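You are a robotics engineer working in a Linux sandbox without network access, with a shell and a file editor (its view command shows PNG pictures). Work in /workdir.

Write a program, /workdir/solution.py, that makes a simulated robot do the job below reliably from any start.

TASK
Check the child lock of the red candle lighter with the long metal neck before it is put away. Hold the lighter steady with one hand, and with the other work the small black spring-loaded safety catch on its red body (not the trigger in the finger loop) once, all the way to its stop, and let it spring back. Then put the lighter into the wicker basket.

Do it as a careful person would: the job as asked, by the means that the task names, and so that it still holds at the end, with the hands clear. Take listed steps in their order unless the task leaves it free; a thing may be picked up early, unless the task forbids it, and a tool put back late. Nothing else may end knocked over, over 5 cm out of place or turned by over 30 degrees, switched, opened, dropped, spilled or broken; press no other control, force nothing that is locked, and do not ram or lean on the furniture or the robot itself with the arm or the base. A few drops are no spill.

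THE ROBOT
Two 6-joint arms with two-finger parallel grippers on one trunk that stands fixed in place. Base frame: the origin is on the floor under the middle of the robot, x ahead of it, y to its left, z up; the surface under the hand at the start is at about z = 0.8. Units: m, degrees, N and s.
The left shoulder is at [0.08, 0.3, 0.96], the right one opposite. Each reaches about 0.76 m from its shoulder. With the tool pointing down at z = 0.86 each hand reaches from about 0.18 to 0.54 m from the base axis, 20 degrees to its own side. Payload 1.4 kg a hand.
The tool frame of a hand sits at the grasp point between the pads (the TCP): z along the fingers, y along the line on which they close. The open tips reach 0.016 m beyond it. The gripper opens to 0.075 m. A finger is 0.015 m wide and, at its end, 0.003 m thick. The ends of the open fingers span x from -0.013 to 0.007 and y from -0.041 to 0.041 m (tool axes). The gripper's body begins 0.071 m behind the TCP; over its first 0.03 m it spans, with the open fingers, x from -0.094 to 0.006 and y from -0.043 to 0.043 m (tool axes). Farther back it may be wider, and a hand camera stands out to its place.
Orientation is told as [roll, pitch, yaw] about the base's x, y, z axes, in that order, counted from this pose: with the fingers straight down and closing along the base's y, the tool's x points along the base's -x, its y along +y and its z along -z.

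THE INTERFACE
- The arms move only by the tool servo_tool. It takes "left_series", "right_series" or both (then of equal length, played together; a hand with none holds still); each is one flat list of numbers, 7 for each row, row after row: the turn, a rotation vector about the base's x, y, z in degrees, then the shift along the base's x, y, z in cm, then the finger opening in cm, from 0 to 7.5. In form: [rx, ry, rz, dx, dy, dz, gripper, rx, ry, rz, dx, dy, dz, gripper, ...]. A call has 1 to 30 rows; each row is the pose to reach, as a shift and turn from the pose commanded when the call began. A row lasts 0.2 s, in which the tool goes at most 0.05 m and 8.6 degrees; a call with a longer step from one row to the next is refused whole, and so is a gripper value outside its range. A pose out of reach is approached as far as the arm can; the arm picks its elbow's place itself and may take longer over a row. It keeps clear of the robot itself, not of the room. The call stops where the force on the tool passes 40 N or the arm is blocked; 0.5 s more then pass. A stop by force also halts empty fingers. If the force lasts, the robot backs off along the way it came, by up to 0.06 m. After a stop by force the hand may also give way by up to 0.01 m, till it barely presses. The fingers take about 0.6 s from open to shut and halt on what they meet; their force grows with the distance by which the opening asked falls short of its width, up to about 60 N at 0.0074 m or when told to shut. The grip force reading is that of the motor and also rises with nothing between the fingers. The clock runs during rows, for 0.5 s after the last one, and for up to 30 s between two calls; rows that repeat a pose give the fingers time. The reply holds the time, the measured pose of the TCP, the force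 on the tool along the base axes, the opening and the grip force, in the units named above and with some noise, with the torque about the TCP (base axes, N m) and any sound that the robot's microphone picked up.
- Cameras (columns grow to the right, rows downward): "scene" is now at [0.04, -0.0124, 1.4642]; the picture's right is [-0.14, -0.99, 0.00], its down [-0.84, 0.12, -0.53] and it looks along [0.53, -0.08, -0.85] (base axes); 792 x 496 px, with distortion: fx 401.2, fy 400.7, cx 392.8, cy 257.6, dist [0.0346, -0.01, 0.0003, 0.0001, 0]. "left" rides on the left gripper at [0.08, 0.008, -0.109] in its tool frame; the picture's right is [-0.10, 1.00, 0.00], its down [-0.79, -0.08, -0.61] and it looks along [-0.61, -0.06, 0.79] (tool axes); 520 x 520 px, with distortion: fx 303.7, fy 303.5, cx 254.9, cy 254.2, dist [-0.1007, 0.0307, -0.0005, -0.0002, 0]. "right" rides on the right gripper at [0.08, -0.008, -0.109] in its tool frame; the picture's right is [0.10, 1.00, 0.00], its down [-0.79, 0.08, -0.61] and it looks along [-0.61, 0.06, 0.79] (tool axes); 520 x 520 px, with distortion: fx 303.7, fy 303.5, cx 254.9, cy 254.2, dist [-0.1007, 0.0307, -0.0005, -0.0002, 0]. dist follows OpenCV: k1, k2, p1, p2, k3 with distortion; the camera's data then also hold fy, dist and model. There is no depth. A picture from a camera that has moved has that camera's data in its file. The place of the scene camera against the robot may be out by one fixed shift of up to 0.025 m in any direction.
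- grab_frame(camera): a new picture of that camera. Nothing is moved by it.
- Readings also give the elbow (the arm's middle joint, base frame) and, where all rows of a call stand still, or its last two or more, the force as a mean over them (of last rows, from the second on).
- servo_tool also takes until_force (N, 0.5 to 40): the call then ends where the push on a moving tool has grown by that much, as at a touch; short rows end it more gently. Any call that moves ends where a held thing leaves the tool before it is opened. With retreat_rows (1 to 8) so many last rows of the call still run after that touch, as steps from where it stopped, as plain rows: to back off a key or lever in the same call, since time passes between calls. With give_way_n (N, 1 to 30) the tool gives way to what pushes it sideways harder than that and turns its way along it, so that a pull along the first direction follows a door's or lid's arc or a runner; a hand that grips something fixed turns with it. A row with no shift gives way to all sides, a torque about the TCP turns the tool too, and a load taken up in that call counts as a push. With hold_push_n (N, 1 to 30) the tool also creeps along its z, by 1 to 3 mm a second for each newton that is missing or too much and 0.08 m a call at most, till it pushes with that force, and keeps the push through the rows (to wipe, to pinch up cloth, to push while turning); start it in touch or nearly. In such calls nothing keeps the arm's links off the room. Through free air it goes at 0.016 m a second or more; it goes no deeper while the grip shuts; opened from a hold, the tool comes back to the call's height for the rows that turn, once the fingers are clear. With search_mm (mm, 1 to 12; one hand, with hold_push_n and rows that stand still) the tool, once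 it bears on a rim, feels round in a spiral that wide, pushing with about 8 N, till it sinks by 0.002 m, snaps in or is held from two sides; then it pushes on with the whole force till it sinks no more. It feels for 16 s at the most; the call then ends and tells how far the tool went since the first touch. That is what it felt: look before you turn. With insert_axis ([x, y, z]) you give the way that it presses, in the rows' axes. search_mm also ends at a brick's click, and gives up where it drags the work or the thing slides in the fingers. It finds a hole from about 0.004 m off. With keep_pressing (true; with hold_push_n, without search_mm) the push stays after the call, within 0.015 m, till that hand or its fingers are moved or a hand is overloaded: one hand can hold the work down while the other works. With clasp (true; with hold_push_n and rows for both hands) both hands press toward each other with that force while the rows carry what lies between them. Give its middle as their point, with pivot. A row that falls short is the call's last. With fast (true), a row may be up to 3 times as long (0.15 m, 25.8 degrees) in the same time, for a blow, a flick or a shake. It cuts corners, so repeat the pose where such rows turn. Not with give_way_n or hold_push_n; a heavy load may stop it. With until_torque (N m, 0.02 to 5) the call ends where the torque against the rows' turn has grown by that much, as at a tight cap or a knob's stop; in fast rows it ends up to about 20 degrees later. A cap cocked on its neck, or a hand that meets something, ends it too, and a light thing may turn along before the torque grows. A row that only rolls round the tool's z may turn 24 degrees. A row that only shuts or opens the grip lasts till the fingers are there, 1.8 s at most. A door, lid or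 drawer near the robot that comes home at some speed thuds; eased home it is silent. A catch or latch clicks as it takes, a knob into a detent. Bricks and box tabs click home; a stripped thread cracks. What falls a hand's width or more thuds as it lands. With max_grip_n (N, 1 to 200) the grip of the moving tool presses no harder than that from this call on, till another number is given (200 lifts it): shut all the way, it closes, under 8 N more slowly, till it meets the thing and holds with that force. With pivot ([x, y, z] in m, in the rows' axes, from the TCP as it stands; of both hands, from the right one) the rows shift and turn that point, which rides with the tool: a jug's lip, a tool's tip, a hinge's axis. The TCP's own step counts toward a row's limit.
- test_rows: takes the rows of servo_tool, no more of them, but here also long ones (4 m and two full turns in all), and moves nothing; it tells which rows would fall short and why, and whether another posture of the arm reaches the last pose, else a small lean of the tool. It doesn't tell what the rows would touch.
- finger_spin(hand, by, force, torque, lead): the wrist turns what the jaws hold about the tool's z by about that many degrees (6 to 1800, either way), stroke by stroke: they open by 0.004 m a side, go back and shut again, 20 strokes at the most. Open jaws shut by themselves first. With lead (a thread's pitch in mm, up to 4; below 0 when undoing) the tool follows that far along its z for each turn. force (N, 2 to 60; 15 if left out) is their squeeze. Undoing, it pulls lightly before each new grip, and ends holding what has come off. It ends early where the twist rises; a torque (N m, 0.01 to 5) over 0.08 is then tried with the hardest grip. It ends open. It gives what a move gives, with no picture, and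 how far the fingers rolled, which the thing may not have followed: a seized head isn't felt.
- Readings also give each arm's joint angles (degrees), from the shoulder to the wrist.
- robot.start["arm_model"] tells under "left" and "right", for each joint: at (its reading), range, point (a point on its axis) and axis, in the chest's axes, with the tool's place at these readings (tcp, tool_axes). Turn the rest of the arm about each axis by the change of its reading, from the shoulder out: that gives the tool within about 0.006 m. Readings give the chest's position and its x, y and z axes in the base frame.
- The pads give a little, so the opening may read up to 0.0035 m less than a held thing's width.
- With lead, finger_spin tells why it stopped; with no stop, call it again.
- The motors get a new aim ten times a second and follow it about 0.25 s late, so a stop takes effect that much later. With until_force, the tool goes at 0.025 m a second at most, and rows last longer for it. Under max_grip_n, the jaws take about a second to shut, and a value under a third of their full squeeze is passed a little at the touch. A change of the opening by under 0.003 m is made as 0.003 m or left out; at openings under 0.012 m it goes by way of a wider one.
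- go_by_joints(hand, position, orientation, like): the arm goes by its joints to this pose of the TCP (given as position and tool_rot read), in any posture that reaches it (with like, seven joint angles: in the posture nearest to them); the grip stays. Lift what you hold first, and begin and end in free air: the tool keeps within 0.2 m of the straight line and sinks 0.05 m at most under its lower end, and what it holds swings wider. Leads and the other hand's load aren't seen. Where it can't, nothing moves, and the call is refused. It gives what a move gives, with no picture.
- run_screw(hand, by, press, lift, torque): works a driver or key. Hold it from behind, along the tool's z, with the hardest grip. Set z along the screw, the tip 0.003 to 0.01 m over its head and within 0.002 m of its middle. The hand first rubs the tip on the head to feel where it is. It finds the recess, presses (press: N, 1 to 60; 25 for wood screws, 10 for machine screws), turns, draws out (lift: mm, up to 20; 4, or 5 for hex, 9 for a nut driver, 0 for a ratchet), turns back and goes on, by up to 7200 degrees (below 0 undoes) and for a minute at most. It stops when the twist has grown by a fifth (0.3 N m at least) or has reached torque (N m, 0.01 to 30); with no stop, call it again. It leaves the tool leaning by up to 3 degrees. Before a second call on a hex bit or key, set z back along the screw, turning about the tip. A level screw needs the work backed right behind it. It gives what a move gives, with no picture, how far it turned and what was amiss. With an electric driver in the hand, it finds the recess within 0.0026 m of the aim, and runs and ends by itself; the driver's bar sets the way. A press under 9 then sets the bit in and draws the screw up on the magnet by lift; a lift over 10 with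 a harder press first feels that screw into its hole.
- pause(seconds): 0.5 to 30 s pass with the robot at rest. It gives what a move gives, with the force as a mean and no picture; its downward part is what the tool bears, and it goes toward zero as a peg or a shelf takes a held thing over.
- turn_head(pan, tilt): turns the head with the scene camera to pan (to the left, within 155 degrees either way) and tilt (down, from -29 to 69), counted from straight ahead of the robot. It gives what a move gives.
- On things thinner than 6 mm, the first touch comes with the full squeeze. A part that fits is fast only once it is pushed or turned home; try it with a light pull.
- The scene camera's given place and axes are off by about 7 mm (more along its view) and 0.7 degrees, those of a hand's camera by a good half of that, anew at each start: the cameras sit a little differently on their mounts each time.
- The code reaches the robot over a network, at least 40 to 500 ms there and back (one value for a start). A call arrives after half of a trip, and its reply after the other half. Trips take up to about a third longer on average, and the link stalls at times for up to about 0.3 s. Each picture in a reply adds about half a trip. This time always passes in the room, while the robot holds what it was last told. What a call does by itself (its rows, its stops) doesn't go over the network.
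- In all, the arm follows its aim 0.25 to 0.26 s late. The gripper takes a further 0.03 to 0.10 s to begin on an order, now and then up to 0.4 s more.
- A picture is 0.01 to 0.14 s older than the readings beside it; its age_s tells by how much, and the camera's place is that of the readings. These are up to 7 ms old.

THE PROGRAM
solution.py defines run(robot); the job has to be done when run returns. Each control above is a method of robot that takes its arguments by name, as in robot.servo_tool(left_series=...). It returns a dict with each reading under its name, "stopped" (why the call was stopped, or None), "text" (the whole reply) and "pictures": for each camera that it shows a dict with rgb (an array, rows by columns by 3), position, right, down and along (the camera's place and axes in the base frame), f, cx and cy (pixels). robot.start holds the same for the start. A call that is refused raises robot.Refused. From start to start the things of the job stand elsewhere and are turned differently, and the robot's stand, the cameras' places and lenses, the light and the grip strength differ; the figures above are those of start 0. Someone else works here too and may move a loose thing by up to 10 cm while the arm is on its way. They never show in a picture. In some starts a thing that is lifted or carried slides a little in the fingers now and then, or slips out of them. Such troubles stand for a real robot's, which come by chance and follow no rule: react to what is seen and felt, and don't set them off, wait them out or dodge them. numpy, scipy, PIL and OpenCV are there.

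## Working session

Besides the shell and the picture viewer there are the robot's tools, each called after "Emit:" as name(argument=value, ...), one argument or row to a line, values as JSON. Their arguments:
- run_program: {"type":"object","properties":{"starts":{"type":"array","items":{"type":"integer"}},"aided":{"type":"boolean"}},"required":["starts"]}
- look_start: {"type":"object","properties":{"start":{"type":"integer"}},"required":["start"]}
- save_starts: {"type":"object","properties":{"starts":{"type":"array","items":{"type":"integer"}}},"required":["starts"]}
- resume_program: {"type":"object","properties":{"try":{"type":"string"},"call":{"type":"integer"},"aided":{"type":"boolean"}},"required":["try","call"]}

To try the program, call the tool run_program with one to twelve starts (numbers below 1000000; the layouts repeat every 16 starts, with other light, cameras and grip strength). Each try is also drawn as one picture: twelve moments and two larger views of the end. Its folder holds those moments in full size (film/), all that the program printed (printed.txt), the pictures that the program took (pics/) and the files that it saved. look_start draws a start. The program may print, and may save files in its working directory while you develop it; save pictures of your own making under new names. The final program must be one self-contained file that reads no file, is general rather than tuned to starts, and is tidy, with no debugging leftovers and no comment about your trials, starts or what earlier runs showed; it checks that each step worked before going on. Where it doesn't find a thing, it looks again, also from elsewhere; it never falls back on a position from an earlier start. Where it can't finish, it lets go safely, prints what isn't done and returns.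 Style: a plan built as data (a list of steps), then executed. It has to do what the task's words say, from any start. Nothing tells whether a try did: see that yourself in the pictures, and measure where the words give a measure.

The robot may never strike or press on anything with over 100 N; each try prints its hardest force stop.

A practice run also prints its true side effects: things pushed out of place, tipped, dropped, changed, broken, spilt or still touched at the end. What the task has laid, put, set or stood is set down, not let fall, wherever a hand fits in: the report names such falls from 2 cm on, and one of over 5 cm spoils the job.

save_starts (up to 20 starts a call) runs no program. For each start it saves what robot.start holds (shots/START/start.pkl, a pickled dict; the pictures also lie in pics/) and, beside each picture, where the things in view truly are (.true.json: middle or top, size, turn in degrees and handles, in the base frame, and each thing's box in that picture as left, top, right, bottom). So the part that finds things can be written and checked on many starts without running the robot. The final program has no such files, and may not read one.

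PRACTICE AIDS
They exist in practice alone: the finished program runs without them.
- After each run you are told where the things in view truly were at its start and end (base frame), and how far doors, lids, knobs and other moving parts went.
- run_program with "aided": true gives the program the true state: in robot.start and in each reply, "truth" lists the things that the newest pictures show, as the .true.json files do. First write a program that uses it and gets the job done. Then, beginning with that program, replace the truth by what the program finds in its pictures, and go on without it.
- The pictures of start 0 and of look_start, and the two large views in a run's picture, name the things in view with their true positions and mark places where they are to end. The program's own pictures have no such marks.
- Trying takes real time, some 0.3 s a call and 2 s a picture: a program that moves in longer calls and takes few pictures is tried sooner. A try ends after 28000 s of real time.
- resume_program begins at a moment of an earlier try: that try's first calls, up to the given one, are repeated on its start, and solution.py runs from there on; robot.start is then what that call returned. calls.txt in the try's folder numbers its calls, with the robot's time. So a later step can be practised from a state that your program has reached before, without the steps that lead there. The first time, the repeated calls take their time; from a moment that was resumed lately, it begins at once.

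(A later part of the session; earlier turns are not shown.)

```bash
cd /workdir && cat src/22_basket.py src/23_table.py src/30_arm.py
```

```text
def wicker_mask(view):
    """The pixels of the largest tan, woven patch in a view."""
    red, green, blue = view.balanced()
    tan = cv2.GaussianBlur((red - blue) / np.maximum(red + blue, 0.05), (0, 0), 1.0) > 0.2
    tan &= cv2.GaussianBlur(green - blue - 0.25 * (red - blue), (0, 0), 1.0) > 0
    labels, count = ndimage.label(ndimage.binary_opening(ndimage.binary_closing(tan, iterations=2), iterations=3))
    if not count:
        return np.zeros(tan.shape, bool)
    weave = np.abs(red - cv2.GaussianBlur(red, (0, 0), 3.0)) > 0.03
    return ndimage.binary_fill_holes(labels == 1 + np.argmax(ndimage.sum(weave, labels, range(1, count + 1))))


def hull_outline(mask):
    """Pixels of a mask's outline that lie on its convex hull, clear of the picture's border."""
    contours, _ = cv2.findContours(mask.astype(np.uint8), cv2.RETR_EXTERNAL, cv2.CHAIN_APPROX_NONE)
    if not contours:
        return np.zeros((0, 2))
    pixels = np.vstack(contours)[:, 0]
    hull = cv2.convexHull(pixels)
    free = ndimage.binary_erosion(np.ones_like(mask), iterations=6)
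    return np.array([pixel for pixel in pixels[::4].astype(float) if free[int(pixel[1]), int(pixel[0])]
                     and cv2.pointPolygonTest(hull, tuple(pixel), True) < 4]).reshape(-1, 2)


def basket_misses(basket, origin, directions):
    """By how much rays pass outside the basket's silhouette, or inside it."""
    origin, directions = basket.inner(origin), directions @ basket.R
    heights = np.linspace(0.004, BASKET_HEIGHT - BASKET_WALL / 2, 12)
    depths = (heights - origin[2]) / np.minimum(directions[:, 2:], -1e-3)
    return basket_outside(origin + depths[..., None] * directions[:, None]).min(1) * np.abs(directions[:, 2])


def basket_agreement(basket, origin, directions):
    return np.mean(np.abs(basket_misses(basket, origin, directions)) < 0.005)


def fit_basket(view, pixels, guess, spreads):
    """Fits the silhouette to outline pixels, from a guess whose x, y, z and yaw are off by about `spreads`."""
    directions = view.rays(pixels)

    def unpack(values):
        return Pose(guess.p + values[:3], turn(UP * values[3]) @ guess.R)

    def residuals(values, tolerance):
        miss = basket_misses(unpack(values), view.pose.p, directions) / tolerance
        return np.r_[0.5 * miss / np.sqrt(1 + miss ** 2 / 2), values / spreads]

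    values = np.zeros(4)
    for tolerance in (0.03, 0.008, 0.003):
        values = least_squares(residuals, values, args=(tolerance,), x_scale=[1e-3] * 3 + [1e-2], max_nfev=15).x
    return unpack(values), basket_agreement(unpack(values), view.pose.p, directions)


def find_basket(view):
    """The pose of the middle of the basket's foot in a view that shows most of it, or None."""
    mask = wicker_mask(view)
    pixels = hull_outline(mask)
    if len(pixels) < 50:
        return None
    x, y = view.on_plane([np.argwhere(mask).mean(0)[::-1]], TABLE_Z + BASKET_HEIGHT / 2)[0, :2]
    fits = [fit_basket(view, pixels, Pose.level(x, y, TABLE_Z, yaw), [0.1, 0.1, 0.015, 1.0])
            for yaw in np.radians([0, 45, 90, 135])]
    basket, quality = max(fits, key=lambda fit: fit[1])
    return basket if quality > 0.7 else None


def follow_basket(view, basket, spheres):
    """The basket's pose in a view in which these spheres may hide part of it: as before, unless it has moved."""
    pixels = hull_outline(wicker_mask(view))
    if len(pixels):
        toward = spheres[:, :3] - view.pose.p
        beside = np.linalg.norm(np.cross(view.rays(pixels)[:, None], toward), axis=-1) - spheres[:, 3]
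        pixels = pixels[beside.min(1) > 0.012]
    if len(pixels) < 25:
        return basket
    guesses = [basket] + [basket.shifted(basket.R[:, 0] * along) for along in (-0.06, 0.06)]
    moved, quality = max((fit_basket(view, pixels, guess, [0.1, 0.1, 0.001, 0.1]) for guess in guesses),
                         key=lambda fit: fit[1])
    before = basket_agreement(basket, view.pose.p, view.rays(pixels))
    DBG('basket', len(pixels), 'agrees %.2f refit %.2f' % (before, quality), (moved.p - basket.p) * 1000)  #D
    return moved if quality > max(0.7, before + 0.15) else basket


def in_basket(basket, lighter):
    """Whether the lighter's body lies within the basket's walls."""
    return bool(np.all(basket_outside(basket.inner(lighter.outer([[-0.08, 0, 0], [-0.02, 0, 0]]))) < 0))


def find_table_edge(view, place, height):
    """The x at which the light table top ends between a place on it and the robot."""
    xs = np.arange(place[0], place[0] - 0.25, -0.002)
    grid = np.stack(np.broadcast_arrays(xs[:, None], place[1] + np.linspace(-0.26, 0.26, 53), height), -1)
    brightness = np.log(np.maximum(sample(view.rgb.mean(2), view.project(grid)), 1))
    drop = np.median(brightness[:-5] - brightness[5:], axis=1)
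    sharp = np.nonzero(drop > 0.2)[0]
    return xs[sharp[0] + 3] if len(sharp) else xs[-1]


# ---------------------------------------------------------------- the arms and the room they need

TRUNK_RADIUS = 0.12
SHOULDER = np.array([0.06, 0.3, 0.96])
SHOULDER_OFFSET, UPPER_ARM, FOREARM, WRIST_LINK = 0.02, 0.264, 0.2522, 0.074
ELBOW_OFFSET = np.radians(13.76)
WRIST_IN_TOOL = np.array([-0.044, 0.0, -0.1663])
JOINT_RANGES = np.radians([[-148, 173], [-88, 118], [-90, 175], [-88, 88], [2, 178], [-118, 118]])


def swung(direction, toward, angle):
    """A direction turned by an angle toward another that is square to it."""
    return np.cos(angle)[..., None] * direction + np.sin(angle)[..., None] * toward


def arm_plane(swing):
    """The outward direction and the normal of the upright plane in which an arm bends."""
    ahead, left, _ = np.eye(3)
    return swung(ahead, left, swing), swung(left, -ahead, swing)


def joint_angles(hand, tool):
    """The six joint angles for a tool pose; for one that is too far away, the elbow is bent backward."""
    side = SIDE[hand]
    wrist = tool.outer(WRIST_IN_TOOL) - SHOULDER * [1, side, 1]
    swing = np.arctan2(wrist[1], wrist[0])
    outward, normal = arm_plane(swing)
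    fingers = tool.R[:, 2]
    pitch = np.arctan2(fingers @ outward, fingers[2]) % (2 * np.pi)
    out, up = wrist @ outward - SHOULDER_OFFSET - WRIST_LINK * np.sin(pitch), wrist[2] - WRIST_LINK * np.cos(pitch)
    cosine = (out ** 2 + up ** 2 - UPPER_ARM ** 2 - FOREARM ** 2) / (2 * UPPER_ARM * FOREARM)
    bend = np.arccos(cosine) if cosine < 1 else -np.arccosh(cosine)
    lift = np.arctan2(out, up) - np.arctan2(FOREARM * np.sin(bend), UPPER_ARM + FOREARM * np.cos(bend))
    elbow = bend + ELBOW_OFFSET
    unrolled = swung(outward, -UP, pitch)
    roll = np.arctan2(-tool.R[:, 1] @ unrolled, tool.R[:, 0] @ unrolled)
    return np.array([-side * swing, lift, elbow, pitch - lift - elbow,
                     np.pi / 2 + side * np.arcsin(np.clip(fingers @ normal, -1, 1)), -side * roll])


def reach_slack(angles):
    """About how far the tool may move before the arm is stretched or a joint is at its end."""
    bend = angles[..., 2] - ELBOW_OFFSET
    to_limit = np.minimum(angles - JOINT_RANGES[:, 0], JOINT_RANGES[:, 1] - angles).min(-1)
    return np.minimum(0.15 * to_limit, 0.095 * bend * np.abs(bend))


def arm_posture(hand, angles):
    """For rows of joint angles: tool poses, places of shoulder, elbow, forearm's end and wrist, and hinge axes."""
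    side = SIDE[hand]
    swing, lift, elbow, nod, aside, roll = angles.T
    outward, normal = arm_plane(-side * swing)
    pitch, aside = lift + elbow + nod, side * (aside - np.pi / 2)
    links = [swung(UP, outward, angle) for angle in (lift, lift + elbow - ELBOW_OFFSET, pitch)]
    joints = np.cumsum([SHOULDER * [1, side, 1] + SHOULDER_OFFSET * outward,
                        UPPER_ARM * links[0], FOREARM * links[1], WRIST_LINK * links[2]], axis=0)
    hinge, across = swung(outward, -UP, pitch), swung(normal, -links[2], aside)
    axes = np.stack([swung(hinge, across, -side * roll), swung(across, -hinge, -side * roll),
                     swung(links[2], normal, aside)], -1)
    return Pose(joints[3] - axes @ WRIST_IN_TOOL, axes), joints, hinge


def as_spheres(centres, radii):
    """Spheres as rows of x, y, z and radius."""
    return np.concatenate([centres, np.broadcast_to(radii, centres[..., :1].shape)], -1)


def chain(start, end, radius, count):
    return as_spheres(np.linspace(start, end, count, axis=-2), radius)


def placed(spheres, pose):
    return as_spheres(spheres[:, :3] @ np.swapaxes(pose.R, -1, -2) + pose.p[..., None, :], spheres[:, 3:])


@functools.lru_cache
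def gripper_spheres(hand, gap):
    """Spheres in the tool frame that cover the fingers, their rail, the motor and the camera."""
    parts = [chain([-0.044, 0, -0.105], WRIST_IN_TOOL, 0.03, 4),
             chain([0.0, 0, -0.1], [0.08, 0.008 * SIDE[hand], -0.112], 0.012, 5),
             chain([0.08, 0.008 * SIDE[hand], -0.112], [0.086, 0.008 * SIDE[hand], -0.122], 0.018, 2)]
    for side in (-1, 1):
        for z, back, thickness in FINGER_SECTIONS:
            y = side * min(gap / 2 + thickness / 2, 0.04)
            parts.append(chain([0.006 - thickness / 2, y, z - thickness / 2],
                               [back + thickness / 2, y, z - thickness / 2], thickness / 2, 4))
        parts += [chain([-0.005, side * 0.031, z], [-0.082, side * 0.031, z], 0.014, 5) for z in (-0.063, -0.089)]
        parts += [chain([x, side * 0.039, -0.052], [x, side * 0.039, -0.098], 0.005, 4) for x in (0.002, -0.09)]
    return np.vstack(parts)


LIGHTER_SPHERES = np.vstack([chain([-0.092, 0, 0], [-0.011, 0, 0], 0.0135, 6),
                             chain([-0.047, -0.034, 0], [-0.01, -0.034, 0], 0.004, 3),
                             chain([0.0, 0, 0], [NECK_LENGTH, 0, 0], NECK_RADIUS, 9)])


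def basket_clearance(basket, spheres, side=0):
    """The least distance from spheres to the basket's wall; they belong outside it for side 1, inside for -1."""
    points = basket.inner(spheres[..., :3])
    aside, above = basket_outside(points) + BASKET_WALL / 2, points[..., 2] - (BASKET_HEIGHT - BASKET_WALL / 2)
    beyond = np.stack([side * aside if side else np.abs(aside), above])
    distances = np.hypot(*np.maximum(beyond, 0)) + np.minimum(beyond.max(0), 0)
    return np.min(distances - BASKET_WALL / 2 - spheres[..., 3], axis=-1)


def trunk_clearance(spheres):
    return np.min(np.hypot(spheres[..., 0], spheres[..., 1]) - spheres[..., 3], axis=-1) - TRUNK_RADIUS


def table_clearance(spheres):
    return np.min(spheres[..., 2] - spheres[..., 3], axis=-1) - TABLE_Z


def mutual_clearance(some, others):
    rows = some.reshape(-1, 4)
    distances = (cdist(rows[:, :3], others[:, :3]) - others[:, 3]).min(1) - rows[:, 3]
    return distances.reshape(some.shape[:-1]).min(-1)
```

```bash
cd /workdir && cat src/40_grasps.py src/50_motion.py
```

```text
# ---------------------------------------------------------------- grasps and ways

FINGERTIPS_MIDDLE = np.array([0.002, 0.0, 0.016])
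NECK_OPENING = 0.04
RELEASE_OPENING = 0.028
PINCH_OPENING = 0.054
HOVER = 0.06
SETBACK_COST = 25
# Points of the lighter that belong over the table: the body's end, its middle of weight and the neck's held part.
SUPPORTED = np.array([[-0.095, 0, 0], [-0.03, 0, 0], [0.115, 0, 0]])


def fingertips_at(point, axes):
    return Pose(np.array(point) - axes @ FINGERTIPS_MIDDLE, axes)


def raised(grasp, height):
    """A grasp drawn back to a height above it, across the lighter as far as its fingers lean that way."""
    return grasp.shifted(height * np.array([0, grasp.R[1, 2] / grasp.R[2, 2], 1]))


def neck_grasp(along, facing, pitch, roll):
    """Fingers astride the neck with their tips on the table, in the frame of the lighter as it lies.

    The camera is on the side of the neck's tip for facing 1, on the side of the body for -1.
    """
    axes = turn([roll, 0, 0]) @ turn([0, pitch, 0]) @ np.diag([facing, -facing, -1.0])
    return raised(fingertips_at([along, 0, 0], axes), -BODY_HALF[2])


def free_neck_grasp(facing, values):
    """A grasp from which the camera sees the body: upright and near the neck's root where the values are small."""
    along = np.interp(values[0], [0, 1], [0.036, 0.11] if facing > 0 else [0.019, 0.045])
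    return neck_grasp(along, facing, *np.clip(values[1:3], -0.65, 0.65))


def grasp_slacks(room, lighter, grasp, gap=NECK_OPENING):
    """The distances left on the way down into a grasp."""
    return room.slacks([lying_frame(lighter) @ raised(grasp, height) for height in (0, HOVER / 2, HOVER)], gap)


GRASP_SPREADS = [0.4, 0.12, 0.08]
GRASP_STARTS = [np.array(start) for start in itertools.product((0.0, 0.7), (0.0, -0.4, 0.4), (0.0, -0.5, 0.5))]


def catch_grasp(facing):
    """One fingertip on the body behind the catch, the other just over the neck in front of the body."""
    axes = turn([0, np.radians(8.5), 0]) @ np.array([[0, facing, 0], [facing, 0, 0], [0, 0, -1.0]])
    return fingertips_at([-0.02, 0, 0.009], axes)


def optimise(slacks, spreads, wanted, starts=None):
    """Values, small against their spreads, that bring all slacks up to the wanted ones: cost, values, slacks."""
    def residuals(values):
        return np.r_[np.maximum(wanted - slacks(values), 0).ravel() / 0.005, values / spreads]

    start = min(starts or [np.zeros(len(spreads))], key=lambda values: np.linalg.norm(residuals(values)))
    fit = least_squares(residuals, start, x_scale=spreads, max_nfev=30, ftol=3e-3)
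    return fit.cost, fit.x, slacks(fit.x)


@dataclass(frozen=True)
class Room:
    """What a hand has to keep clear of: its joints' ends, the trunk, the table, the basket and the other arm.

    `twist` and `shift` lead from the tool's pose as it is read to its true one.
    """
    hand: str
    twist: np.ndarray
    shift: np.ndarray
    basket: Pose
    table_edge: float
    other_arm: np.ndarray = None

    def joints(self, tool):
        return joint_angles(self.hand, tool.turned(-self.twist, tool.p).shifted(-self.shift))

    def posture(self, angles, gap):
        """The tool's true poses at these joint angles, and spheres that cover the arm with its gripper."""
        tool, joints, hinge = arm_posture(self.hand, angles)
        tool = Pose(tool.p + self.shift, turn(self.twist) @ tool.R)
        shoulder, elbow, forearm, wrist = joints - joints[3] + tool.p + tool.R @ WRIST_IN_TOOL
        return tool, np.concatenate([placed(gripper_spheres(self.hand, round(gap, 3)), tool),
                                     chain(shoulder, elbow, 0.05, 6), chain(elbow, forearm, 0.047, 8),
                                     chain(wrist, wrist - 0.055 * hinge, 0.036, 3)], -2)

    def spheres(self, tool, gap):
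        return self.posture(self.joints(tool), gap)[1]

    def slacks(self, tools, gap, load=None):
        """The distances left at tool poses, the reach first; `load` is the held lighter's pose in the tool's frame."""
        angles = np.array([self.joints(tool) for tool in tools])
        tools, spheres = self.posture(angles, gap)
        slacks = [np.minimum(reach_slack(angles), trunk_clearance(spheres)), basket_clearance(self.basket, spheres)]
        if load is not None:
            slacks.append(basket_clearance(self.basket, placed(LIGHTER_SPHERES, tools @ load), -1) + 0.005)
        if self.other_arm is not None:
            slacks.append(mutual_clearance(spheres, self.other_arm))
        return np.column_stack(slacks)

    def passing_slacks(self, angles, gap, load):
        """The distances left on a way through the air, each with the one wanted and the least that will do.

        A load is to stay low while it is near the table's edge.
        """
        tools, spheres = self.posture(angles, gap)
        slacks = [(reach_slack(angles), 0.025, 0.006),
                  (trunk_clearance(spheres), 0.025, 0.006),
                  (table_clearance(spheres), 0.05, 0.025),
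                  (basket_clearance(self.basket, spheres, 1), 0.04, 0.015),
                  (mutual_clearance(spheres, self.other_arm), 0.05, 0.015)]
        if load is not None:
            held = placed(LIGHTER_SPHERES, tools @ load)
            x, _, z = held[:, 3, :3].T
            slacks += [(table_clearance(held), 0.035, 0.015),
                       (basket_clearance(self.basket, held, 1), 0.035, 0.012),
                       ((x - self.table_edge - 0.5 * (z - TABLE_Z)) / 3, 0.017, -np.inf)]
        return [np.transpose(column) for column in zip(*slacks)]


def strides_between(start, end):
    """The length of a move, counted in rows of an easy pace."""
    return max(np.linalg.norm(end.p - start.p) / 0.03, np.linalg.norm(turn_between(start.R, end.R)) / np.radians(6))


def line(start, end, count=1):
    """At least `count` poses on the straight way from start to end."""
    count = max(count, int(np.ceil(strides_between(start, end))))
    return [start.toward(end, step / count) for step in range(1, count + 1)]


def paced(poses):
    """Poses, a stride apart at most, on the way through these."""
    marks = np.cumsum([0] + [strides_between(*pair) + 1e-9 for pair in zip(poses, poses[1:])])
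    places = np.interp(np.linspace(0, marks[-1], int(marks[-1]) + 2)[1:-1], marks, np.arange(len(poses)))
    return [poses[int(place)].toward(poses[int(place) + 1], place % 1) for place in places] + poses[-1:]


def find_way(room, start, end, gap, load=None):
    """Tool poses from start to end: an even turn of the joints, with as much of a detour as is needed."""
    shares, orders = np.linspace(0, 1, 25), np.arange(1, 5)
    first, last = room.joints(start), room.joints(end)
    even, waves = first + np.outer(shares, last - first), np.sin(np.pi * np.outer(shares, orders))

    def angles_of(values):
        return even + waves @ values.reshape(-1, 6)

    def slacks(values):
        return room.passing_slacks(angles_of(values), gap, load)[0]

    at_ends, wanted, least = room.passing_slacks(even[[0, -1]], gap, load)
    growth = 0.01 * strides_between(start, end) * shares[:, None]
    wanted = np.minimum(wanted, np.minimum(at_ends[0] + growth, at_ends[1] + growth[::-1]))
    least = np.minimum(least, wanted - 0.008)
    middle = room.posture(even[len(even) // 2], gap)[0]
    for rise, back in ((0.0, 0.0), (0.1, 0.04), (0.2, 0.1)):
        detour = np.r_[room.joints(middle.shifted([-back, 0, rise])) - room.joints(middle), np.zeros(18)]
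        cost, values, left = optimise(slacks, np.repeat(0.3 / orders, 6), wanted, [detour])
        DBG('way', room.hand, 'cost %.1f' % cost, 'slack', left.min(0) * 1000, 'short', (left - wanted).min(0) * 1000, level=1 + (cost < 10))  #D
        if np.all(left > least):
            tools = room.posture(angles_of(values)[1:-1], gap)[0]
            return paced([start, *map(Pose, tools.p, tools.R), end])
    raise Blocked(f"the {room.hand} arm has no free way")


@dataclass(frozen=True)
class Take:
    """A hand with its grasp, under the name of the choice that led to it."""
    choice: tuple
    hand: str
    grasp: Pose


@dataclass(frozen=True)
class Check:
    """Who holds the lighter and who works the catch, where the lighter lies for it, and the room that is left."""
    hold: Take
    pinch: Take
    lighter: Pose
    slack: float


def plan_check(rooms, lighter, setbacks, may_move):
    """The best way for two hands to get at the lighter, where it lies or, if it may be moved, nearby."""
    plans = []
    for (holder, worker), facing in itertools.product(itertools.permutations(HANDS), (1, -1)):
        choice = "check", holder, facing

        def arrange(values):
            x, y, yaw = values[1:] if may_move else np.zeros(3)
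            return Check(Take(choice, holder, neck_grasp(0.115, 1, np.radians(30), values[0])),
                         Take(choice, worker, catch_grasp(facing)),
                         lighter.turned(UP * yaw, lighter.p).shifted([x, y, 0]), 0)

        def slacks(values):
            check = arrange(values)
            hold, pinch = check.lighter @ check.hold.grasp, check.lighter @ check.pinch.grasp
            beside = replace(rooms[worker], other_arm=rooms[holder].spheres(hold, 0.0))
            down, over = beside.slacks([pinch, pinch.shifted(HOVER / 2 * UP)], PINCH_OPENING)
            return np.r_[rooms[holder].slacks([hold], NECK_OPENING)[0], down, over[0] + 0.015,
                         check.lighter.outer(SUPPORTED)[:, 0] - beside.table_edge + [0.02, -0.01, 0.015]]

        cost, values, left = optimise(slacks, [0.05, 0.03, 0.03, 0.3][:4 if may_move else 1], 0.035)
        plans.append((cost + SETBACK_COST * setbacks[choice], replace(arrange(values), slack=left.min())))
    return min(plans, key=lambda plan: plan[0])[1]


def plan_shift(rooms, lighter, goal, setbacks):
    """A hand, and its grasp of the neck, that can slide the lighter to the goal."""
    plans = []
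    for hand, facing in itertools.product(HANDS, (1, -1)):
        def slacks(values):
            grasp = free_neck_grasp(facing, values)
            return np.array([grasp_slacks(rooms[hand], pose, grasp) for pose in (lighter, goal)])

        cost, values, left = optimise(slacks, GRASP_SPREADS, 0.03, GRASP_STARTS)
        take = Take(("shift", hand, facing), hand, free_neck_grasp(facing, values))
        if left.min() > 0.003:
            plans.append((cost + SETBACK_COST * setbacks[take.choice], take))
    if not plans:
        raise Trouble("no hand can get at the lighter's neck")
    return min(plans, key=lambda plan: plan[0])[1]


def delivery_poses(basket, load, resting, values):
    """The tool's pose above the basket and the one at which the held lighter meets the basket's floor.

    `resting` is the turn in the basket's frame at which the lighter would lie flat along the basket. It may be
    rolled, and dipped a little so that the body's end meets the floor first.
    """
    along, across, yaw, roll, steepness, dip = values
    axes = turn(UP * yaw) @ turn([0, -np.clip(dip, 0, 0.22) * resting[0, 0], 0]) @ turn([roll, 0, 0]) @ resting
    lowest = np.min(LIGHTER_SPHERES[:, :3] @ axes[2] - LIGHTER_SPHERES[:, 3])
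    down = basket @ Pose(np.array([along, across, BASKET_FLOOR - lowest]), axes) @ load.inverse()
    way_up = (0.3 + steepness) * UP - (0.7 - steepness) * down.R[:, 2]
    return down.shifted(way_up / way_up[2] * (BASKET_HEIGHT + 0.025)), down


def delivery_slacks(room, load, resting, values):
    """The distances left on the way down into the basket; the reach counts for more than the others."""
    above, down = delivery_poses(room.basket, load, resting, values)
    tools = [down.shifted(share * (above.p - down.p)) for share in (0.0, 0.3, 0.5, 0.7, 1.0)]
    return (room.slacks(tools, RELEASE_OPENING, load) * [1.7, 1, 1]).ravel()


DELIVERY_SPREADS = [0.05, 0.03, 0.3, 0.25, 0.3, 0.05]
DELIVERY_STARTS = [np.array([along, 0.05 * roll, 0, roll, 0.2, 0.2 * abs(roll)])
                   for along in (-0.02, 0.02) for roll in (-0.75, -0.5, -0.25, 0, 0.25, 0.5, 0.75)]


def plan_carry(rooms, lighter, setbacks):
    """The hand and its grasp, and the lighter's turn in the basket, that leave the most room; None if none do."""
    frame, plans = lying_frame(lighter), []
    for hand, facing in itertools.product(HANDS, (1, -1)):
        def pick_slacks(values):
            return grasp_slacks(rooms[hand], lighter, free_neck_grasp(facing, values)).ravel()

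        _, pick, left = optimise(pick_slacks, GRASP_SPREADS, 0.03, GRASP_STARTS)
        for heading in (0, np.pi) if left.min() > 0.003 else ():
            resting = turn(UP * heading) @ frame.R.T @ lighter.R

            def slacks(values):
                load = (frame @ free_neck_grasp(facing, values)).inverse() @ lighter
                return np.r_[pick_slacks(values), delivery_slacks(rooms[hand], load, resting, values[3:])]

            starts = [np.r_[pick, start] for start in DELIVERY_STARTS]
            cost, values, left = optimise(slacks, GRASP_SPREADS + DELIVERY_SPREADS, 0.03, starts)
            swing = wrap(rooms[hand].basket.yaw + heading - lighter.yaw)
            take = Take(("carry", hand, facing, round(swing / np.pi)), hand, free_neck_grasp(facing, values))
            DBG('carry', hand, facing, 'swing %.0f' % np.degrees(swing), 'cost %.1f slack %.0f' % (cost, left.min() * 1000), np.round(values, 3), level=2)  #D
            if left.min() > 0:
                cost += 1.5 * swing ** 2 + 2 * (facing > 0) + SETBACK_COST * setbacks[take.choice]
                plans.append((cost, (take, resting)))
    return min(plans, key=lambda plan: plan[0])[1] if plans else None


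def plan_delivery(room, load, resting):
    """The tool's poses above the basket and on its floor for the lighter as it now sits in the fingers."""
    slacks = functools.partial(delivery_slacks, room, load, resting)
    _, values, left = optimise(slacks, DELIVERY_SPREADS, 0.03, DELIVERY_STARTS)
    DBG('delivery slack %.0f' % (left.min() * 1000), np.round(values, 3))  #D
    if left.min() < -0.005:
        raise Blocked("the hand doesn't reach the basket's floor")
    return delivery_poses(room.basket, load, resting, values)


# ---------------------------------------------------------------- moving

class Arm:
    """One arm with its gripper and camera. Its poses are the true ones, as far as sight has corrected them."""

    def __init__(self, robot, hand, readings):
        self.robot, self.hand, self.readings = robot, hand, readings
        self.opening = self.free_opening = OPEN
        self.twist, self.shift = np.zeros(3), np.zeros(3)
        self.strain = 0.0
        self.has_sighted = False
        self.way_out = []
        self.mount = None
        self.learn_mount(robot.start["pictures"][hand])

    @property
    def reading(self):
        axes = Rotation.from_euler("xyz", self.readings[f"{self.hand}_tool_rot"], degrees=True).as_matrix()
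        return Pose(np.array(self.readings[f"{self.hand}_position"]), axes @ np.diag([-1.0, 1.0, -1.0]))

    @property
    def tool(self):
        return self.reading.turned(self.twist, self.reading.p).shifted(self.shift)

    @property
    def aim(self):
        """The pose that the tool is told to take: lower than its own while it bears on something."""
        return self.tool.shifted(-self.strain * UP)

    @property
    def gap(self):
        return max(self.readings[f"{self.hand}_finger_gap"], 0.0)

    @property
    def holds_neck(self):
        return self.opening == 0 and NECK_RADIUS < self.gap < 3 * NECK_RADIUS

    def learn_mount(self, picture):
        if self.mount is None and self.gap > 0.03:
            self.mount = mount_error(View(picture), self.reading, self.gap)

    def look(self):
        """A new view from the hand's camera, and the red in it."""
        picture = self.robot.grab_frame(camera=self.hand)["pictures"][self.hand]
        self.learn_mount(picture)
        mounted = self.tool @ Pose(np.zeros(3) if self.mount is None else self.mount, np.eye(3))
        view = View(picture, mounted @ self.reading.inverse())
        return RedParts(view, finger_mask(view, self.tool, self.gap))

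    def play(self, way, **options):
        """Sends the tool through these poses; returns why it stopped early, or None."""
        start, self.strain = self.aim, 0.0
        for first in range(0, len(way), 30):
            poses = way[first:first + 30]
            rows = [[*np.degrees(turn_between(start.R, pose.R)), *100 * (pose.p - start.p), 100 * self.opening]
                    for pose in poses]
            try:
                reply = self.robot.servo_tool(**{f"{self.hand}_series": np.ravel(rows).tolist()}, **options)
            except self.robot.Refused as refusal:
                raise Blocked(f"a move of the {self.hand} arm was refused: {refusal}") from refusal
            self.readings.update(reply)
            start = poses[-1]
            if reply["stopped"]:
                return reply["stopped"]
            if "out of reach" in reply["text"] and np.linalg.norm(self.tool.p - start.p) > 0.02:
                return "at the end of its reach"
        return None

    def follow(self, way):
        stopped = self.play(way + way[-1:])
        if stopped and self.opening == 0 and not self.holds_neck:
            raise Trouble("the lighter has slipped out of the fingers")
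        if stopped:
            raise Blocked(f"the {self.hand} arm was {stopped}")

    def move(self, goal):
        self.follow(line(self.aim, goal))

    def press_toward(self, goal, **options):
        """Goes slowly to a pose just beyond a surface below, on which the soft arm then bears lightly."""
        way = line(self.aim, goal, 1 + int(np.linalg.norm(goal.p - self.aim.p) / 0.007))
        stopped = self.play(way + [goal] * 2, **options)
        self.strain = 0.0 if stopped else np.clip(self.tool.p[2] - goal.p[2], 0, 0.04)
        DBG('press', 'strain %.0f' % (self.strain * 1000), stopped or '', self.readings[self.hand + '_wrist_force'], level=2)  #D
        return stopped

    def bear_down(self, floor):
        """Sinks to the pose `floor` and on till the arm stays behind its aim, then eases off again."""
        for depth in (0.015, 0.035):
            if self.press_toward(floor.shifted(-depth * UP)) or self.strain > 0.008:
                break
        DBG('bear down', depth, 'strain %.0f' % (self.strain * 1000), self.readings[self.hand + '_wrist_force'])  #D
        self.ease(0.4 * self.strain)

    def ease(self, strain):
        """Bears down with no more than this strain."""
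        if self.strain > strain + 0.002:
            self.press_toward(self.tool.shifted(-strain * UP))

    def set_fingers(self, opening, force=200):
        self.opening = opening
        self.press_toward(self.aim, max_grip_n=force)

    def let_go(self):
        if self.opening < self.free_opening:
            self.set_fingers(self.free_opening)

    def back_out(self):
        """Leaves the place of work by the way the hand came."""
        while self.way_out:
            self.play(line(self.aim, self.way_out.pop()))
```

```bash
cd /workdir && cat src/60_job.py src/90_run.py; cat dev/harness.py
```

```text
# ---------------------------------------------------------------- the job

HEAD_POSES = ((0, 58), (22, 58), (-22, 58), (0, 68), (0, 45))
LIFT = 0.04
# The fingers' gap from the back of the catch to the front of the body, with the catch at its stop.
GAP_AT_STOP = CATCH_HALF[0] - CATCH_CENTRE[0] - CATCH_TRAVEL


def park_pose(hand):
    return Pose(np.array([0.33, 0.33 * SIDE[hand], TABLE_Z + 0.13]), np.diag([-1.0, 1.0, -1.0]))


class Job:
    """The steps of the job, and what is known about the lighter and the basket.

    Places are as the scene camera has them, with the table at its known height.
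    """

    def __init__(self, robot):
        self.robot = robot
        self.readings = dict(robot.start)
        self.arms = {hand: Arm(robot, hand, self.readings) for hand in HANDS}
        self.scene_lift = 0.0
        self.rests = RESTS[:1]
        self.setbacks = collections.Counter()
        self.lighter = self.basket = self.table_edge = self.check = self.choice = None
        self.carrier = self.load = self.picked_at = self.resting = self.over_basket = None

    # ---- looking

    def scene_view(self):
        picture = self.robot.grab_frame(camera="scene")["pictures"]["scene"]
        return View(picture, Pose(self.scene_lift * UP, np.eye(3)))

    def look_over_table(self):
        """Looks for the basket and the lighter in a new scene picture; tells whether the lighter shows."""
        view = self.scene_view()
        basket = find_basket(view) or self.basket
        if basket is None:
            return False
        lift = TABLE_Z - basket.p[2]
        self.scene_lift += lift
        self.basket = basket.shifted(lift * UP)
        red = RedParts(view)
        lighter = find_lighter(red, rough_lighter_poses(red, basket.p[2], self.rests))
        if lighter:
            self.lighter = lighter.shifted(lift * UP)
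            self.table_edge = find_table_edge(view, lighter.outer([-BODY_HALF[0], 0, 0]), basket.p[2])
            DBG('survey lighter', self.lighter.p, np.degrees(self.lighter.yaw).round(1), 'up %d' % self.lighter.R[2, 2].round(), 'basket', self.basket.p, np.degrees(self.basket.yaw).round(1), 'edge %.3f' % self.table_edge)  #D
        return lighter is not None

    def survey(self):
        """Finds the basket and the lighter; if need be with the arms aside and the head turned."""
        if self.look_over_table():
            return
        for pan, tilt in HEAD_POSES:
            if self.basket:
                self.park()
            self.readings.update(self.robot.turn_head(pan=pan, tilt=tilt))
            if self.look_over_table():
                return
        raise Trouble("the lighter isn't in sight" if self.basket else "the basket isn't in sight")

    def lighter_unmoved(self):
        """Whether the scene camera shows the lighter where it was."""
        seen = find_lighter(RedParts(self.scene_view()), [self.lighter])
        DBG('unmoved?', seen and (seen.p - self.lighter.p) * 1000)  #D
        return seen is not None and np.linalg.norm(seen.p - self.lighter.p) < 0.01

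    def first_sight(self, arm, held=False):
        """Finds the lighter in a hand's camera and learns from its known place how far the arm's readings are off."""
        red, hover = arm.look(), arm.reading
        guesses = [self.lighter] + [Pose(np.r_[pose.p[:2], self.lighter.p[2]], self.lighter.R)
                                    for pose in rough_lighter_poses(red, TABLE_Z, [rest_of(self.lighter)])]
        sighting = best_sighting(red, guesses, (0.007, 0.03, 0.025 if arm.has_sighted else 0.05), arm.tool.p)
        error = sighting and self.lighter.p - sighting.pose.p
        if sighting is None or np.linalg.norm(arm.shift + error) > 0.05:
            raise Trouble("the lighter isn't where it was last seen")
        DBG('first sight', arm.hand, 'q %.2f' % sighting.quality, 'error', error * 1000, 'shift', (arm.shift + error) * 1000, 'twist', np.degrees(arm.twist + sighting.twist))  #D
        if not held and np.linalg.norm(error[:2]) > 0.012 and not self.lighter_unmoved():
            self.park(arm)
            if not self.lighter_unmoved():
                raise Trouble("the lighter has been moved")
            self.travel(arm, hover.turned(arm.twist, hover.p).shifted(arm.shift))
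        arm.shift, arm.twist, arm.has_sighted = arm.shift + error, arm.twist + sighting.twist, True
        self.lighter = Pose(self.lighter.p, sighting.pose.R)

    def sight(self, arm):
        """Measures the lighter's pose anew with a hand's camera; returns the view's red and the pose as seen."""
        red = arm.look()
        sighting = fit_lighter(red, self.lighter, (0.005, 0.03, 0.02), arm.tool.p)
        DBG('sight', arm.hand, 'q %.2f' % sighting.quality, 'offset', (sighting.pose.p - self.lighter.p) * 1000, 'twist', np.degrees(arm.twist + sighting.twist), 'tip', sighting.seen.inner(arm.tool.outer(FINGERTIPS_MIDDLE)) * 1000, level=1 + (sighting.quality > 0.7))  #D
        if sighting.quality < 0.35 or np.linalg.norm(sighting.pose.p - self.lighter.p) > 0.02:
            raise Trouble("the lighter has moved")
        self.lighter, arm.twist = sighting.pose, arm.twist + sighting.twist
        return red, sighting.seen

    # ---- moving

    def room(self, hand):
        return Room(hand, self.arms[hand].twist, self.arms[hand].shift, self.basket, self.table_edge)

    def rooms(self):
        return {hand: self.room(hand) for hand in HANDS}

    def spheres(self, arm):
        return self.room(arm.hand).spheres(arm.tool, arm.gap)

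    def other(self, arm):
        return self.arms[HANDS[1 - HANDS.index(arm.hand)]]

    def shared_room(self, arm):
        return replace(self.room(arm.hand), other_arm=self.spheres(self.other(arm)))

    def travel(self, arm, goal, load=None):
        arm.follow(find_way(self.shared_room(arm), arm.aim, goal, max(arm.gap, arm.opening), load))

    def park(self, *arms):
        """Takes these arms, or both, out of the way."""
        for arm in arms or self.arms.values():
            arm.back_out()
            goal = park_pose(arm.hand).shifted(arm.shift)
            if np.linalg.norm(arm.tool.p - goal.p) > 0.05:
                self.travel(arm, goal)

    def above(self, grasp, height):
        return lying_frame(self.lighter) @ raised(grasp, height)

    def off_grasp(self, arm, grasp):
        """How far the fingertips are along and across the lighter from their way into a grasp, and how high."""
        tips = lying_frame(self.lighter).inner(arm.tool.outer(FINGERTIPS_MIDDLE))
        height = tips[2] - grasp.outer(FINGERTIPS_MIDDLE)[2]
        return tips - raised(grasp, height).outer(FINGERTIPS_MIDDLE) + height * UP

    def approach(self, take, opening, back, held=False):
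        """Brings a hand over its grasp, `back` nearer to the body's end, where its camera sights the lighter."""
        def hover():
            return self.above(take.grasp, HOVER).shifted(-back * self.lighter.R[:, 0])

        arm, self.choice = self.arms[take.hand], take.choice
        arm.opening, arm.free_opening, planned_blind = opening, opening, not arm.has_sighted
        self.travel(arm, hover())
        self.first_sight(arm, held)
        arm.way_out = [hover() if held else self.above(take.grasp, HOVER)]
        slacks = grasp_slacks(self.shared_room(arm), self.lighter, take.grasp, opening)
        DBG('room', slacks.min(0) * 1000)  #D
        if planned_blind and slacks[:, 1].min() < 0.015:
            raise Trouble(f"the {arm.hand} hand is nearer to the basket than planned")
        if slacks[0].min() < 0.002:
            raise Blocked(f"the {arm.hand} hand has no room at the lighter")

    def line_up(self, arm, grasp, tolerance, lean_tolerance):
        """Steers the fingertips by sight to just above their place in a grasp."""
        for _ in range(4):
            goal = self.above(grasp, 0.018 + arm.opening / 2 * abs(grasp.R[2, 1]))
            arm.move(goal)
            if arm.tool.p[2] - goal.p[2] > 0.02:
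                raise Blocked(f"something is in the way of the {arm.hand} hand")
            self.sight(arm)
            lean = np.linalg.norm(turn_between(arm.tool.R, self.above(grasp, 0).R))
            if np.abs(self.off_grasp(arm, grasp)[:2]).max() < tolerance and lean < lean_tolerance:
                return

    def take_neck(self, take):
        """Shuts a hand on the neck of the lighter as it lies."""
        arm, grasp = self.arms[take.hand], take.grasp
        along = grasp.outer(FINGERTIPS_MIDDLE)[0]
        self.park(self.other(arm))
        self.approach(take, NECK_OPENING, max(along - 0.06, 0))
        self.line_up(arm, grasp, 0.005, np.radians(4))
        slant = arm.opening / 2 * abs(grasp.R[2, 1])
        for depth in (0.008, 0.018):
            arm.press_toward(self.above(grasp, slant - depth))
            _, aside, high = self.off_grasp(arm, grasp)
            if high < slant + 0.004:
                break
        DBG('touch', self.off_grasp(arm, grasp) * 1000, 'strain %.0f' % (arm.strain * 1000), 'F', self.readings[arm.hand + '_wrist_force'])  #D
        if abs(aside) > 0.013 or high > slant + 0.008:
            raise Blocked("the fingers didn't get down on both sides of the neck")
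        if not shows_neck_at(arm.look(), lying_frame(self.lighter), along):
            raise Trouble("the lighter has moved")
        arm.ease(0.007)
        arm.set_fingers(0.0)
        if not arm.holds_neck:
            raise Blocked("the fingers missed the lighter's neck")

    # ---- checking the child lock

    def plan_hands(self):
        """Chooses the hands for the check; tells how much room they have."""
        if self.lighter.R[2, 2] < 0.5:
            raise Trouble("the catch doesn't face up")
        self.check = plan_check(self.rooms(), self.lighter, self.setbacks, may_move=False)
        DBG('check', self.check.hold.choice, 'slack %.0f' % (self.check.slack * 1000))  #D
        return self.check.slack

    def slide_lighter(self, goal):
        """Takes the lighter by its neck to a place nearby, just clear of the table."""
        take = plan_shift(self.rooms(), self.lighter, goal, self.setbacks)
        arm = self.arms[take.hand]
        DBG('shift', take.choice, (goal.p - self.lighter.p) * 1000, np.degrees(wrap(goal.yaw - self.lighter.yaw)).round())  #D
        self.take_neck(take)
        end = Pose.level(*goal.p[:2], self.lighter.p[2], goal.yaw) @ lying_frame(self.lighter).inverse() @ arm.tool
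        start, finish = (pose.shifted(0.015 * UP) for pose in (arm.tool, end))
        arm.follow(line(arm.aim, start, 2) + line(start, finish, int(2 * strides_between(start, finish)) + 1))
        arm.way_out = [end.shifted(HOVER * UP)]
        arm.bear_down(end)
        arm.let_go()
        self.park(arm)
        self.survey()

    def make_room(self):
        """Slides the lighter a little if both hands can't get at it where it lies."""
        if self.plan_hands() > 0.018:
            return
        self.slide_lighter(plan_check(self.rooms(), self.lighter, self.setbacks, may_move=True).lighter)
        if self.plan_hands() < 0.008:
            raise Trouble("there is no room for both hands at the lighter")

    def hold(self):
        self.take_neck(self.check.hold)

    def land_at_catch(self, arm, pinch):
        """Lowers the fingertips till one rests on the body; tells whether they are at their place."""
        for depth in (0.007, 0.014, 0.021):
            arm.press_toward(self.above(pinch, -depth))
            self.sight(arm)
            along, across, high = self.off_grasp(arm, pinch)
            DBG('touch', self.off_grasp(arm, pinch) * 1000, 'strain %.0f' % (arm.strain * 1000), 'lean', np.degrees(turn_between(self.above(pinch, 0).R, arm.tool.R) @ self.lighter.R), 'F', self.readings[arm.hand + '_wrist_force'])  #D
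            if abs(along) > 0.005 or abs(across) > 0.0042 or high < -0.003:
                return False
            if high < 0.0015 or (high < 0.003 and depth > 0.01):
                return True
        return False

    def reach_catch(self):
        """Sets one fingertip on the body behind the catch, with the other in front of the body."""
        arm, pinch = self.arms[self.check.pinch.hand], self.check.pinch.grasp
        self.approach(self.check.pinch, PINCH_OPENING, 0.025, held=True)
        for _ in range(4):
            self.line_up(arm, pinch, 0.0025, np.radians(1.5))
            if self.land_at_catch(arm, pinch):
                arm.set_fingers(0.044)
                return
        raise Blocked("the fingertips don't get to the catch")

    def catch_shown(self, arm):
        """The catch's travel in a new picture of the hand, or None where it can't be told."""
        red = arm.look()
        sighting = fit_lighter(red, self.lighter, (0.005, 0.03, 0.02), arm.tool.p)
        travel = catch_travel(red, sighting.seen) if sighting.quality > 0.35 else None
        DBG('catch', None if travel is None else round(travel * 1000, 1), 'q %.2f' % sighting.quality, 'gap', arm.gap, 'grip', self.readings[arm.hand + '_finger_force'], 'tip', sighting.seen.inner(arm.tool.outer(FINGERTIPS_MIDDLE)) * 1000)  #D
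        return travel

    def slide_catch(self):
        """Closes the fingers with more and more force till the catch goes no farther."""
        arm = self.arms[self.check.pinch.hand]
        if not self.other(arm).holds_neck:
            raise Trouble("the lighter isn't held")
        for force in (28, 40, 55):
            before = arm.gap
            arm.set_fingers(GAP_AT_STOP - 0.007, force)
            if before - arm.gap < 0.0005 and arm.gap < GAP_AT_STOP + 0.002:
                break
        travel = self.catch_shown(arm)
        felt = abs(arm.gap - GAP_AT_STOP) < 0.002
        seen = travel is not None and travel > CATCH_TRAVEL - 0.001
        if not (seen or felt and (travel is None or travel > CATCH_TRAVEL / 2)):
            raise Trouble("the catch didn't get to its stop")

    def free_catch(self):
        """Opens the fingers and sees that the catch springs back."""
        arm = self.arms[self.check.pinch.hand]
        arm.let_go()
        travel = self.catch_shown(arm)
        if travel is None or travel > 0.0025:
            arm.move(self.above(self.check.pinch.grasp, 0.016))
            travel = self.catch_shown(arm)
        if travel is None or travel > 0.0025:
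            raise Trouble("the catch wasn't seen to spring back")

    def release(self):
        self.park(self.arms[self.check.pinch.hand])
        self.arms[self.check.hold.hand].let_go()
        self.park()

    # ---- putting it away

    def look_into_basket(self, arm):
        """Whether a hand's camera shows the lighter on the basket's floor."""
        red = arm.look()
        poses = rough_lighter_poses(red, TABLE_Z + BASKET_FLOOR, RESTS)
        DBG('in basket?', poses and self.basket.inner(poses[0].outer([-0.05, 0, 0])))  #D
        if poses and in_basket(self.basket, poses[0]):
            self.lighter = poses[0]
            return True
        return False

    def locate(self):
        """Finds the lighter on the table or, after a slip, in the basket."""
        if self.look_over_table():
            return
        if self.over_basket:
            arm, pose = self.over_basket
            arm.opening = OPEN
            self.travel(arm, pose)
            found = self.look_into_basket(arm)
            self.park(arm)
            if found:
                return
        self.survey()

    def lies_in_basket(self):
        return in_basket(self.basket, self.lighter)

    def pick_up(self):
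        plan = plan_carry(self.rooms(), self.lighter, self.setbacks)
        if plan is None:
            raise Trouble("no hand can take the lighter from where it lies to the basket's floor")
        take, self.resting = plan
        DBG('carry', take.choice, take.grasp.p * 1000, take.grasp.R[:, 2])  #D
        arm = self.carrier = self.arms[take.hand]
        self.take_neck(take)
        self.picked_at, self.load, self.rests = arm.tool, arm.tool.inverse() @ self.lighter, RESTS
        arm.way_out = []
        arm.move(arm.tool.shifted(self.above(take.grasp, LIFT).p - self.above(take.grasp, 0).p))

    def plan_descent(self):
        """Sees how the lighter sits in the fingers and where the basket is; returns the poses above and in it."""
        arm = self.carrier
        if not arm.holds_neck:
            raise Trouble("the lighter has slipped out of the fingers")
        sighting = best_sighting(arm.look(), [arm.tool @ self.load], (0.004, 0.02, 0.1), arm.tool.p)
        if sighting:
            DBG('load q %.2f' % sighting.quality, 'slid', (arm.tool.inner(sighting.seen.p) - self.load.p) * 1000, np.degrees(turn_between(self.load.R, arm.tool.R.T @ sighting.seen.R)), 'gap', arm.gap)  #D
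            self.load = arm.tool.inverse() @ sighting.seen
        self.basket = follow_basket(self.scene_view(), self.basket, self.spheres(arm))
        DBG('believed', self.basket.inner((arm.tool @ self.load).outer([0.017, -0.0135, 0])))  #D
        return plan_delivery(self.room(arm.hand), self.load, self.resting)

    def carry(self):
        above, _ = self.plan_descent()
        self.over_basket = self.carrier, above
        self.travel(self.carrier, above, self.load)

    def set_down(self):
        arm = self.carrier
        above, down = self.plan_descent()
        self.travel(arm, above, self.load)
        arm.way_out, arm.free_opening = [above], RELEASE_OPENING
        arm.move(above.toward(down, 0.8))
        arm.bear_down(down)
        DBG('floor', (arm.tool.p - down.p) * 1000, 'F', self.readings[arm.hand + '_wrist_force'])  #D
        if arm.tool.p[2] - down.p[2] > 0.035:
            raise Blocked("the hand didn't get down to the basket's floor")
        arm.look(); self.scene_view()  #D
        arm.let_go()
        arm.back_out()

    def confirm(self):
        """Sees the lighter lying in the basket, and takes the hand away."""
        arm = self.carrier
        arm.set_fingers(OPEN)
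        inside = self.look_into_basket(arm)
        self.park()
        if not inside:
            raise Trouble("the lighter doesn't show in the basket")

    # ---- after trouble

    def put_back(self, arm):
        """Lays the held lighter on the table: where it was picked up, if it has been carried."""
        if arm is self.carrier:
            arm.back_out()
            self.travel(arm, self.picked_at.shifted(LIFT * UP), self.load)
            arm.bear_down(self.picked_at)
        else:
            arm.bear_down(arm.tool)
        arm.way_out = [arm.tool.shifted(HOVER * UP)]

    def recover(self):
        """Lets go without dropping anything, and takes both arms out of the way."""
        for arm in sorted(self.arms.values(), key=lambda one: one.holds_neck):
            if arm.holds_neck:
                self.put_back(arm)
            arm.let_go()
            if self.basket:
                self.park(arm)


# ---------------------------------------------------------------- the plan

@dataclass(frozen=True)
class Step:
    """What to do, the step to go on with after trouble, and a test that makes the step needless."""
    name: str
    action: Callable
    after_trouble: str
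    unless: Callable = None


PLAN = [
    Step("find the lighter and the basket", Job.survey, "find the lighter and the basket"),
    Step("make room for both hands", Job.make_room, "find the lighter and the basket"),
    Step("hold the lighter steady", Job.hold, "find the lighter and the basket"),
    Step("set the fingers at the catch", Job.reach_catch, "find the lighter and the basket"),
    Step("slide the catch to its stop", Job.slide_catch, "find the lighter and the basket"),
    Step("let the catch spring back", Job.free_catch, "find the lighter again"),
    Step("take both hands off", Job.release, "find the lighter again"),
    Step("find the lighter again", Job.locate, "find the lighter again"),
    Step("pick the lighter up", Job.pick_up, "find the lighter again", Job.lies_in_basket),
    Step("carry it over the basket", Job.carry, "find the lighter again", Job.lies_in_basket),
    Step("set it down in the basket", Job.set_down, "find the lighter again", Job.lies_in_basket),
    Step("see that it lies in the basket", Job.confirm, "find the lighter again", Job.lies_in_basket),
]
TRIES_PER_STEP = 4


def attempt(name, action, job):
    """Does one step; returns the trouble that it ran into, if any."""
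    try:
        action(job)
    except Trouble as trouble:
        print(f"Trouble in '{name}': {trouble}")
        job.setbacks[job.choice] += isinstance(trouble, Blocked)
        return trouble
    return None


def run(robot):
    job, names = Job(robot), [step.name for step in PLAN]
    troubles = collections.Counter()
    index = 0
    while index < len(PLAN):
        step = PLAN[index]
        DBG('==', step.name)  #D
        if (step.unless and step.unless(job)) or not attempt(step.name, step.action, job):
            index += 1
            continue
        troubles[step] += 1
        clear = any(not attempt("let go and back off", Job.recover, job) for _ in range(3))
        if not clear or troubles[step] == TRIES_PER_STEP:
            print("Not done:", "; ".join(names[index:]))
            return
        index = names.index(step.after_trouble)
    print("Done.")


import pickle
np.set_printoptions(precision=3, suppress=True, linewidth=220)
class _Rec:
    def __init__(s, robot): s._r = robot; s.start = robot.start; s.Refused = robot.Refused; s.log = []; s.seen = None
    def __getattr__(s, name):
        def call(**kw):
            r = getattr(s._r, name)(**kw); s.log.append(((name, kw), r))
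            if r.get('stopped') and 'until_force' not in kw: print('      STOP', len(s.log), r['stopped'][:70])
            T = {t['name']: t for t in r.get('truth') or []}
            if 'lighter safety button' in T and name == 'grab_frame':
                now = (T['lighter safety button'].get('now'), T.get('lighter trigger', {}).get('now'), T['candle lighter']['centre'], T['candle lighter']['yaw'], T['candle lighter']['tilt'])
                if 'wicker basket' in T: s.basket = T['wicker basket']
                B = getattr(s, 'basket', None)
                if B and T['candle lighter']['centre'][2] > 0.815: now += ('inB', Pose.level(*B['centre'][:2], 0.8, np.radians(B['yaw'])).inner(T['candle lighter']['centre']).round(3).tolist())
                if now != s.seen and (s.seen is None or now[:2] != s.seen[:2] or np.abs(np.subtract(now[2], s.seen[2])).max() > 0.0025): print('        truth', len(s.log), *now)
                if now != s.seen and (s.seen is None or now[:2] != s.seen[:2] or np.abs(np.subtract(now[2], s.seen[2])).max() > 0.0025): s.seen = now
            return r
        return call
_run = run
def run(robot):
    global DBG
    rec = _Rec(robot); lines = []
    def DBG(*a, level=1):
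        if level <= 1: lines.append(' '.join([f'[{len(rec.log)}]'] + [str(np.round(x, 1 if np.abs(x).max() > 1.3 else 3)) if isinstance(x, np.ndarray) else str(x) for x in a]))
    global print
    import builtins
    def print(*a):
        t = ' '.join(map(str, a)); lines.append(t)
        if not t.startswith('        truth'): builtins.print(t)
    try: _run(rec)
    finally:
        pickle.dump((robot.start, rec.log), open('log.pkl', 'wb')); open('dbg.txt', 'w').write('\n'.join(lines) + '\n')
```

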